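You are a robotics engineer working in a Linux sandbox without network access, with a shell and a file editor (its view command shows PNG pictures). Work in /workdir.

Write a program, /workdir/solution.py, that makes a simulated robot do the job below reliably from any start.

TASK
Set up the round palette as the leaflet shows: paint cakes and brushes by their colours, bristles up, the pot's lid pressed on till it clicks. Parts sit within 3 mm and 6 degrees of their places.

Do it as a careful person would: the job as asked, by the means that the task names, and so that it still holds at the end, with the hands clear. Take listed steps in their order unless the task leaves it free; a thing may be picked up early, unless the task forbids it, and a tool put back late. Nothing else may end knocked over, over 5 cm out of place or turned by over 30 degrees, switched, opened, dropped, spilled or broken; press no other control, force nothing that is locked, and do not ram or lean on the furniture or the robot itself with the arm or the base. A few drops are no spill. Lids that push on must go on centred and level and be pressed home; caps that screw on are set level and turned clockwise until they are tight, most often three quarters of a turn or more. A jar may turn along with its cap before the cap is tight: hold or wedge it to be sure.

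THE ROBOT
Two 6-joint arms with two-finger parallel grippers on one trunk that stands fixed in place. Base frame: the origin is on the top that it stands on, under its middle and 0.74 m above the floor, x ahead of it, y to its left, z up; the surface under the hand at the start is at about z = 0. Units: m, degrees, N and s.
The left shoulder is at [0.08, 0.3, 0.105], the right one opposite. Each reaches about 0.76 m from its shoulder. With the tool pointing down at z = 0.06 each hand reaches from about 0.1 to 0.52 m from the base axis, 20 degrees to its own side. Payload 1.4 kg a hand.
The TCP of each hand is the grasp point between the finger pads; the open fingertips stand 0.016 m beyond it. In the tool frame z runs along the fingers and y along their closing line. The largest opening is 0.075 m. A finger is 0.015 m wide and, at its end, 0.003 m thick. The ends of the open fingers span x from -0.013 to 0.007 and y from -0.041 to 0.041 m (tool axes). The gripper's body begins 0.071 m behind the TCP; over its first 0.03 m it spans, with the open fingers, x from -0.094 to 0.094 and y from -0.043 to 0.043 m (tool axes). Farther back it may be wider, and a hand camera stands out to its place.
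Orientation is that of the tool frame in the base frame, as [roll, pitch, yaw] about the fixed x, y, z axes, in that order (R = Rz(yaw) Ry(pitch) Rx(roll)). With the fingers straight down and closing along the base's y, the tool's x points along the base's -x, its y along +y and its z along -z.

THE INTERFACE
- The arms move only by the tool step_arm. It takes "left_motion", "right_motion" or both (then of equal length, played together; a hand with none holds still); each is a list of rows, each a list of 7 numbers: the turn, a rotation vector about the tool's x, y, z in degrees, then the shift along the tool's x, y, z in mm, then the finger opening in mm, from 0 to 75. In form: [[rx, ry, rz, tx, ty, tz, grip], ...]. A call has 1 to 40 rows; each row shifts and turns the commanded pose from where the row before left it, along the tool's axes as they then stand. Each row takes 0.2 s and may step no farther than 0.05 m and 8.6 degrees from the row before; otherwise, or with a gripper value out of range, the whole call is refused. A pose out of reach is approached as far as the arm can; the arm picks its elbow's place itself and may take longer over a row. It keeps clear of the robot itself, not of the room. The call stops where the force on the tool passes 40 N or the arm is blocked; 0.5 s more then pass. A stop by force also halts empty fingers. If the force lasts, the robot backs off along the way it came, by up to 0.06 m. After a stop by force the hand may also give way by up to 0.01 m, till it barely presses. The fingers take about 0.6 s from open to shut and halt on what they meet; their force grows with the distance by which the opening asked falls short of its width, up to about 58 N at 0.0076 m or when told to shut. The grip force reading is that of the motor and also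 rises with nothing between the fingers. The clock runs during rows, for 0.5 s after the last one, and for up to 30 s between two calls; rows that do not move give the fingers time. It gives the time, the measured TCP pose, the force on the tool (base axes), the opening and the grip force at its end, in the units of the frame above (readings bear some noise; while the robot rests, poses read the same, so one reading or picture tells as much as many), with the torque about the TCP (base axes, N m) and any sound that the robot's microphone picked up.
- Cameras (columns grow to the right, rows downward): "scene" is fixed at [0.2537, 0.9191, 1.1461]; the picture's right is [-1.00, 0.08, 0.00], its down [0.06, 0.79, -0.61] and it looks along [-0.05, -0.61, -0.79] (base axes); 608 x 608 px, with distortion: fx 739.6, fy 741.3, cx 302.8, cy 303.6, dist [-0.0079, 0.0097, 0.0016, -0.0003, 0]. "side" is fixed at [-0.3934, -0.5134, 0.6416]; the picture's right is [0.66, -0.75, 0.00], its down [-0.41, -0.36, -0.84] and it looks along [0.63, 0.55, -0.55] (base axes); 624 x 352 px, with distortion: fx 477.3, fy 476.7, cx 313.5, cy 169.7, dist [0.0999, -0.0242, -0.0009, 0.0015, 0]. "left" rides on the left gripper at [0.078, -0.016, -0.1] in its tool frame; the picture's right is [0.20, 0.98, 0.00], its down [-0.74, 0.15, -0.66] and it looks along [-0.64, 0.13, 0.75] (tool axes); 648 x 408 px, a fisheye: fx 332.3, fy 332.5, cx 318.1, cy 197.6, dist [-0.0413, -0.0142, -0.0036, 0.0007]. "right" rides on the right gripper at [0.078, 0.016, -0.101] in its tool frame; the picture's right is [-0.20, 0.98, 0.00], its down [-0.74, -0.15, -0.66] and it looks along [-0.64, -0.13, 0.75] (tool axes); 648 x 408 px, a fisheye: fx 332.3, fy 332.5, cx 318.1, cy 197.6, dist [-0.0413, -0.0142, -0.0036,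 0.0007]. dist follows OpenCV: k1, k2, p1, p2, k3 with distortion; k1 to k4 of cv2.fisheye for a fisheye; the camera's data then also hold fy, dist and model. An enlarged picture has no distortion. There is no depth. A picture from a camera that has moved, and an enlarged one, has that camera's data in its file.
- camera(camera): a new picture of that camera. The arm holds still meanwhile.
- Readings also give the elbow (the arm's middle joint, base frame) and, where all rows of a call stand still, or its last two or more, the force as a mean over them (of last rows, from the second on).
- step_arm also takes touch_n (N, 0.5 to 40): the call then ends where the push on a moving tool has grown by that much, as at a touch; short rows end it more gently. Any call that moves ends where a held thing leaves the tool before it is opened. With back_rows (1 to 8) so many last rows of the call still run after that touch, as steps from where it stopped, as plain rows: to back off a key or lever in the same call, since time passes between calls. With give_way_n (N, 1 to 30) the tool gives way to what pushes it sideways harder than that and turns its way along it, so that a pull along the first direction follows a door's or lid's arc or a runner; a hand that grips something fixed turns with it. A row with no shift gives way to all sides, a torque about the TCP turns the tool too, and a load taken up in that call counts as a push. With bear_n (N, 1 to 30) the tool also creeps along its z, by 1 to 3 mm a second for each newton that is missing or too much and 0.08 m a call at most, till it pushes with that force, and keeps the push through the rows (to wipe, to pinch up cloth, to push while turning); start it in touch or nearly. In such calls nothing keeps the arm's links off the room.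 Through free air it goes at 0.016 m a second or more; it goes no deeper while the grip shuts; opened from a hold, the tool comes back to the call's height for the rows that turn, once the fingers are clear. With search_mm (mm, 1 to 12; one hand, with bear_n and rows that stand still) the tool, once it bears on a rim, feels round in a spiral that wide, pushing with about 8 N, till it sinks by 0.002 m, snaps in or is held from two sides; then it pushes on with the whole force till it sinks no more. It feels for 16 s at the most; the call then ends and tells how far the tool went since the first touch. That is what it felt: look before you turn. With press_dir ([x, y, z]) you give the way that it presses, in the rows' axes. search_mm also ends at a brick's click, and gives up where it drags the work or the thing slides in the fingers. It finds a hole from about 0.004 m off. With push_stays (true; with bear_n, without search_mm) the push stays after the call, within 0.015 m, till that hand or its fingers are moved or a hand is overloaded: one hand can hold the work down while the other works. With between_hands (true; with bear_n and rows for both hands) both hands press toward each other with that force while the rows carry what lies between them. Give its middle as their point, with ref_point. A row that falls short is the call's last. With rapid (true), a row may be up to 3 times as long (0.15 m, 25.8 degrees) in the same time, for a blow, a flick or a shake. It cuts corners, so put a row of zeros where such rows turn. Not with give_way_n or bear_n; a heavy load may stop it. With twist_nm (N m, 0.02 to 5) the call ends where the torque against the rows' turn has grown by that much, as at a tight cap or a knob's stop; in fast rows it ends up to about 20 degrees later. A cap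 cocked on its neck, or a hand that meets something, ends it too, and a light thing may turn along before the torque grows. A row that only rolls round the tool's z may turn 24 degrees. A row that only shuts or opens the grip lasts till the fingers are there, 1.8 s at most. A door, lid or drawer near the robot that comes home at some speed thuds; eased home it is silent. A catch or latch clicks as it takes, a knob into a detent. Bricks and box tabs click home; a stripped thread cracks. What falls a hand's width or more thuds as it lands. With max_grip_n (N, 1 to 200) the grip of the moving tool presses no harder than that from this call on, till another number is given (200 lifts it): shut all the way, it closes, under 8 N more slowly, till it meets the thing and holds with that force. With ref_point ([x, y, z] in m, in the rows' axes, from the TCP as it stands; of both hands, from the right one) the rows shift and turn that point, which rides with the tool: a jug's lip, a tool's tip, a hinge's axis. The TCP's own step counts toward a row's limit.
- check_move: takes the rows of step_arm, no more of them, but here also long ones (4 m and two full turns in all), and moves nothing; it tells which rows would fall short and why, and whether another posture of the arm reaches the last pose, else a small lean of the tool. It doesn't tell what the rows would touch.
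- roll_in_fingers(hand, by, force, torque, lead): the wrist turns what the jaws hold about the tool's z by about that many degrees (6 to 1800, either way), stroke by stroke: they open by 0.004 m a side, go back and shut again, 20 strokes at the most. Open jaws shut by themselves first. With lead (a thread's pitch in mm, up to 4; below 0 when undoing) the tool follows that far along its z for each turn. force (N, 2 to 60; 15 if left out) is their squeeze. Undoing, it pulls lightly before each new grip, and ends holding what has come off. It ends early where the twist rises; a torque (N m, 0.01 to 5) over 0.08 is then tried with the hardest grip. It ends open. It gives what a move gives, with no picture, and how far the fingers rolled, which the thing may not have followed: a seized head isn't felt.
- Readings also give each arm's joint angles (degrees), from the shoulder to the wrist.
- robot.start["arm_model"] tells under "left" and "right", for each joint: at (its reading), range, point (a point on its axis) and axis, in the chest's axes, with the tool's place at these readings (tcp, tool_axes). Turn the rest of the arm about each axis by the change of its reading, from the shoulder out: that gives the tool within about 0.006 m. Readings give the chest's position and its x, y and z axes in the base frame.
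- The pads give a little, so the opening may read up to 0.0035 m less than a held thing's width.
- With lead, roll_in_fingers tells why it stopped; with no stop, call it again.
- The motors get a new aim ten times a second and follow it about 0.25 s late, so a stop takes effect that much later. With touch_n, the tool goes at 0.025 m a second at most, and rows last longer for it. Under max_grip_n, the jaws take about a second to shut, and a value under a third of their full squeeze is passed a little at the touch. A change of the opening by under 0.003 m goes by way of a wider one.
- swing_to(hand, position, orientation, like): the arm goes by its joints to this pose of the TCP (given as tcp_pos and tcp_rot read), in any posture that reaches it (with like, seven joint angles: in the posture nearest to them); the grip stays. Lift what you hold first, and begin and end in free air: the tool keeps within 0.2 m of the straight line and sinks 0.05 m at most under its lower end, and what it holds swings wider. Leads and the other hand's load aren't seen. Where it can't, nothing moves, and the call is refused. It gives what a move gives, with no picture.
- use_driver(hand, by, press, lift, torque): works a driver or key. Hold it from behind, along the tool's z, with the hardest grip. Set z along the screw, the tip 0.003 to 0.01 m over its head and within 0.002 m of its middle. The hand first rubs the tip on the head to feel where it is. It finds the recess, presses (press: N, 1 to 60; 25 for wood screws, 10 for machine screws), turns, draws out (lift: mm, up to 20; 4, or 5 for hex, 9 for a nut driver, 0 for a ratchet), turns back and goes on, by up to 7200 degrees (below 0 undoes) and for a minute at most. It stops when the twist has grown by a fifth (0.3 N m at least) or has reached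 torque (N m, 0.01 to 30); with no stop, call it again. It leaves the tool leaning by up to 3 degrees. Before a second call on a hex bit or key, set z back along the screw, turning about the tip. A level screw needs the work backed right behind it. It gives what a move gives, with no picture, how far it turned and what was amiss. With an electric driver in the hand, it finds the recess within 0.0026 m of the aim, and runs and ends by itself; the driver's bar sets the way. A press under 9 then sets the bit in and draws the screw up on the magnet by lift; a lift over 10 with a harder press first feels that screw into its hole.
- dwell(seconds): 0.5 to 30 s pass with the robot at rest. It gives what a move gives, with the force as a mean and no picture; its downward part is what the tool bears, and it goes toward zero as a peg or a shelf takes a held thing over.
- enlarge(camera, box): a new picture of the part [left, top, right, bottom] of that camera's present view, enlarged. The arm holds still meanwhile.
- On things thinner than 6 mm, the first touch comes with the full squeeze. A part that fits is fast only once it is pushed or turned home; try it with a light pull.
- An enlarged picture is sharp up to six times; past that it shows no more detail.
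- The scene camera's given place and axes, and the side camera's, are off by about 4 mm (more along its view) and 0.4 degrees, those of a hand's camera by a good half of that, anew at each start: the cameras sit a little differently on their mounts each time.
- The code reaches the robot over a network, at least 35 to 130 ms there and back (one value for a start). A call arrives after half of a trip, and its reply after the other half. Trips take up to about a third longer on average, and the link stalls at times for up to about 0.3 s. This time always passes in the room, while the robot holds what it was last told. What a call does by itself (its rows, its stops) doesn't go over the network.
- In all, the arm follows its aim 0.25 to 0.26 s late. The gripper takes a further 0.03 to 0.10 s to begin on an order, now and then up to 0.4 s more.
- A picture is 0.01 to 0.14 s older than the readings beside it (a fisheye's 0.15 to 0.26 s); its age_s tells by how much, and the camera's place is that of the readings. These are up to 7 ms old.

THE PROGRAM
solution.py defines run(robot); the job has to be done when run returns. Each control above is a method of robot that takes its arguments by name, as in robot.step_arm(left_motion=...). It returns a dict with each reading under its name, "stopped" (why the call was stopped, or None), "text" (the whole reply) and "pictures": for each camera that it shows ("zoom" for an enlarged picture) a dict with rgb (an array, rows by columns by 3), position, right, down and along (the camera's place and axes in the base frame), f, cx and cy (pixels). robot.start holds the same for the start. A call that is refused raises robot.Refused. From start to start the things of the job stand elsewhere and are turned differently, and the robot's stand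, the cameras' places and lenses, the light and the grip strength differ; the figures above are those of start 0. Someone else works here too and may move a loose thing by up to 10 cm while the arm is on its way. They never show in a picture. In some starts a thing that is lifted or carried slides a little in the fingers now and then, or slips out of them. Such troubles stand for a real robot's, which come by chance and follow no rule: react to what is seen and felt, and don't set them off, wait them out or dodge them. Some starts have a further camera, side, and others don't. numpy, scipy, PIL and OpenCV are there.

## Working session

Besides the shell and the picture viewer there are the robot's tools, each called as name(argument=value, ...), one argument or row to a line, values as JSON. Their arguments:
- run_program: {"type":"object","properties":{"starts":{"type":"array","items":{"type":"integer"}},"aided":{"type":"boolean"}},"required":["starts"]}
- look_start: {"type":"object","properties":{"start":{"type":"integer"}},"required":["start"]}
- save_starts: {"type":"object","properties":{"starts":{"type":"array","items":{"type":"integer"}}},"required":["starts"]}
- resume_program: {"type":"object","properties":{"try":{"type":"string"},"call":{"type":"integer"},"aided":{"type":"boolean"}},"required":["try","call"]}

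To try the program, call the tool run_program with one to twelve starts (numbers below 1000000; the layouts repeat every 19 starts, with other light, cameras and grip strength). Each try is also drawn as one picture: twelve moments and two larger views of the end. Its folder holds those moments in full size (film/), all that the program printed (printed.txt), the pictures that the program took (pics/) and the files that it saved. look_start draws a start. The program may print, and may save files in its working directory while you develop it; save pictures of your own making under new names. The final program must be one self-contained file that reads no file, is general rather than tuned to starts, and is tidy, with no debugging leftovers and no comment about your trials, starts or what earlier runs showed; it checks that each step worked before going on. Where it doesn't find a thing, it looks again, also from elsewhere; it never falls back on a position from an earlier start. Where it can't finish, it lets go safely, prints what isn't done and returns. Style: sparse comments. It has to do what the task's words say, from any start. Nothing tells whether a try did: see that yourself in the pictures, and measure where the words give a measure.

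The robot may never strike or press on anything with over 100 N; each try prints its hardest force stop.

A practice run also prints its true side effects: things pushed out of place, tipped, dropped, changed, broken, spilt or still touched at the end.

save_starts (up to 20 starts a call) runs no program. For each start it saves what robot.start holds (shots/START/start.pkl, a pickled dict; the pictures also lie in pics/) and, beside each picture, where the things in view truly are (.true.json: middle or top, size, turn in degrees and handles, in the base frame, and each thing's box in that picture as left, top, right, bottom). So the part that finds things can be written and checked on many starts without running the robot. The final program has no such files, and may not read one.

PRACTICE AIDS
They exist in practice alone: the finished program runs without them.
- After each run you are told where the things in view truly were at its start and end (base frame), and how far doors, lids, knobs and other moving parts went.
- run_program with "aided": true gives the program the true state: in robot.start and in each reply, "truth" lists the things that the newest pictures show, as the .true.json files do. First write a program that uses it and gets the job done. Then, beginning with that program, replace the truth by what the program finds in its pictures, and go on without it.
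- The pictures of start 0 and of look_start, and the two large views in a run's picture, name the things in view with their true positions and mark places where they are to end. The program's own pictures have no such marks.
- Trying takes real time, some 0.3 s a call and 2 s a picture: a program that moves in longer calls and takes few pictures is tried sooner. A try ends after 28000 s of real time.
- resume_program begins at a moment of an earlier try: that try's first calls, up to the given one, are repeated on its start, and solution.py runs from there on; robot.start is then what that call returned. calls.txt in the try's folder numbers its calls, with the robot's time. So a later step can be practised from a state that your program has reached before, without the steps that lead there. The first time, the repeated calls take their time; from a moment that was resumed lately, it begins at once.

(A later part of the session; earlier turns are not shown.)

View /workdir/v/a.png

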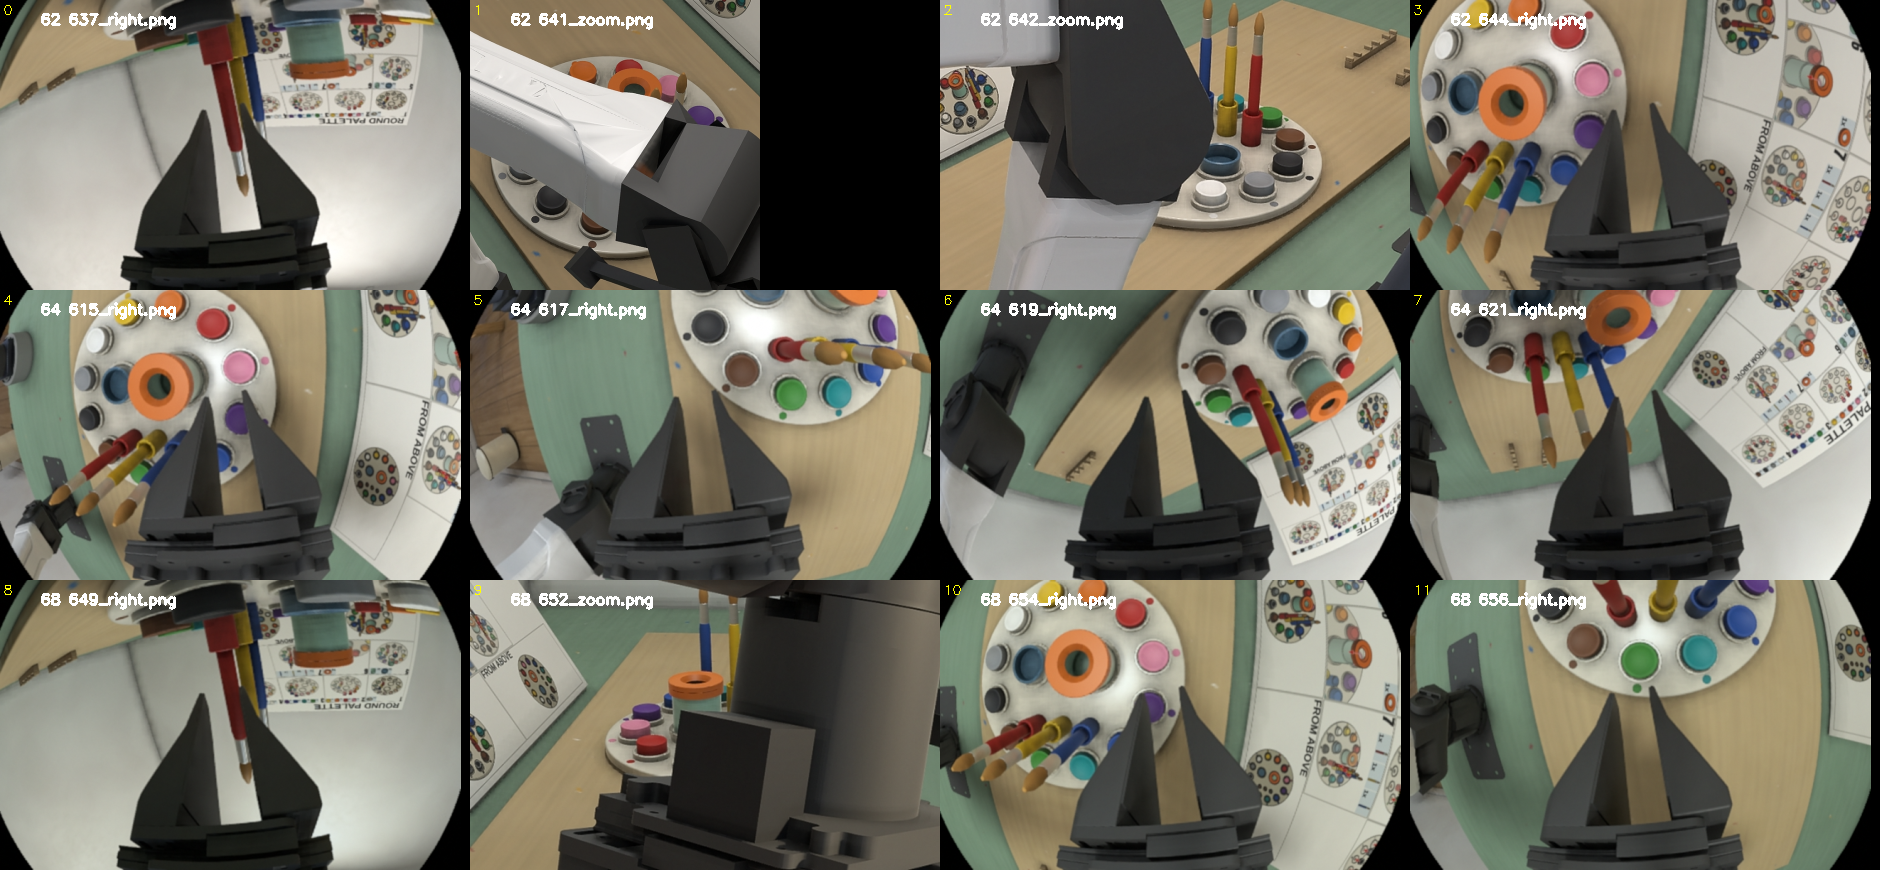

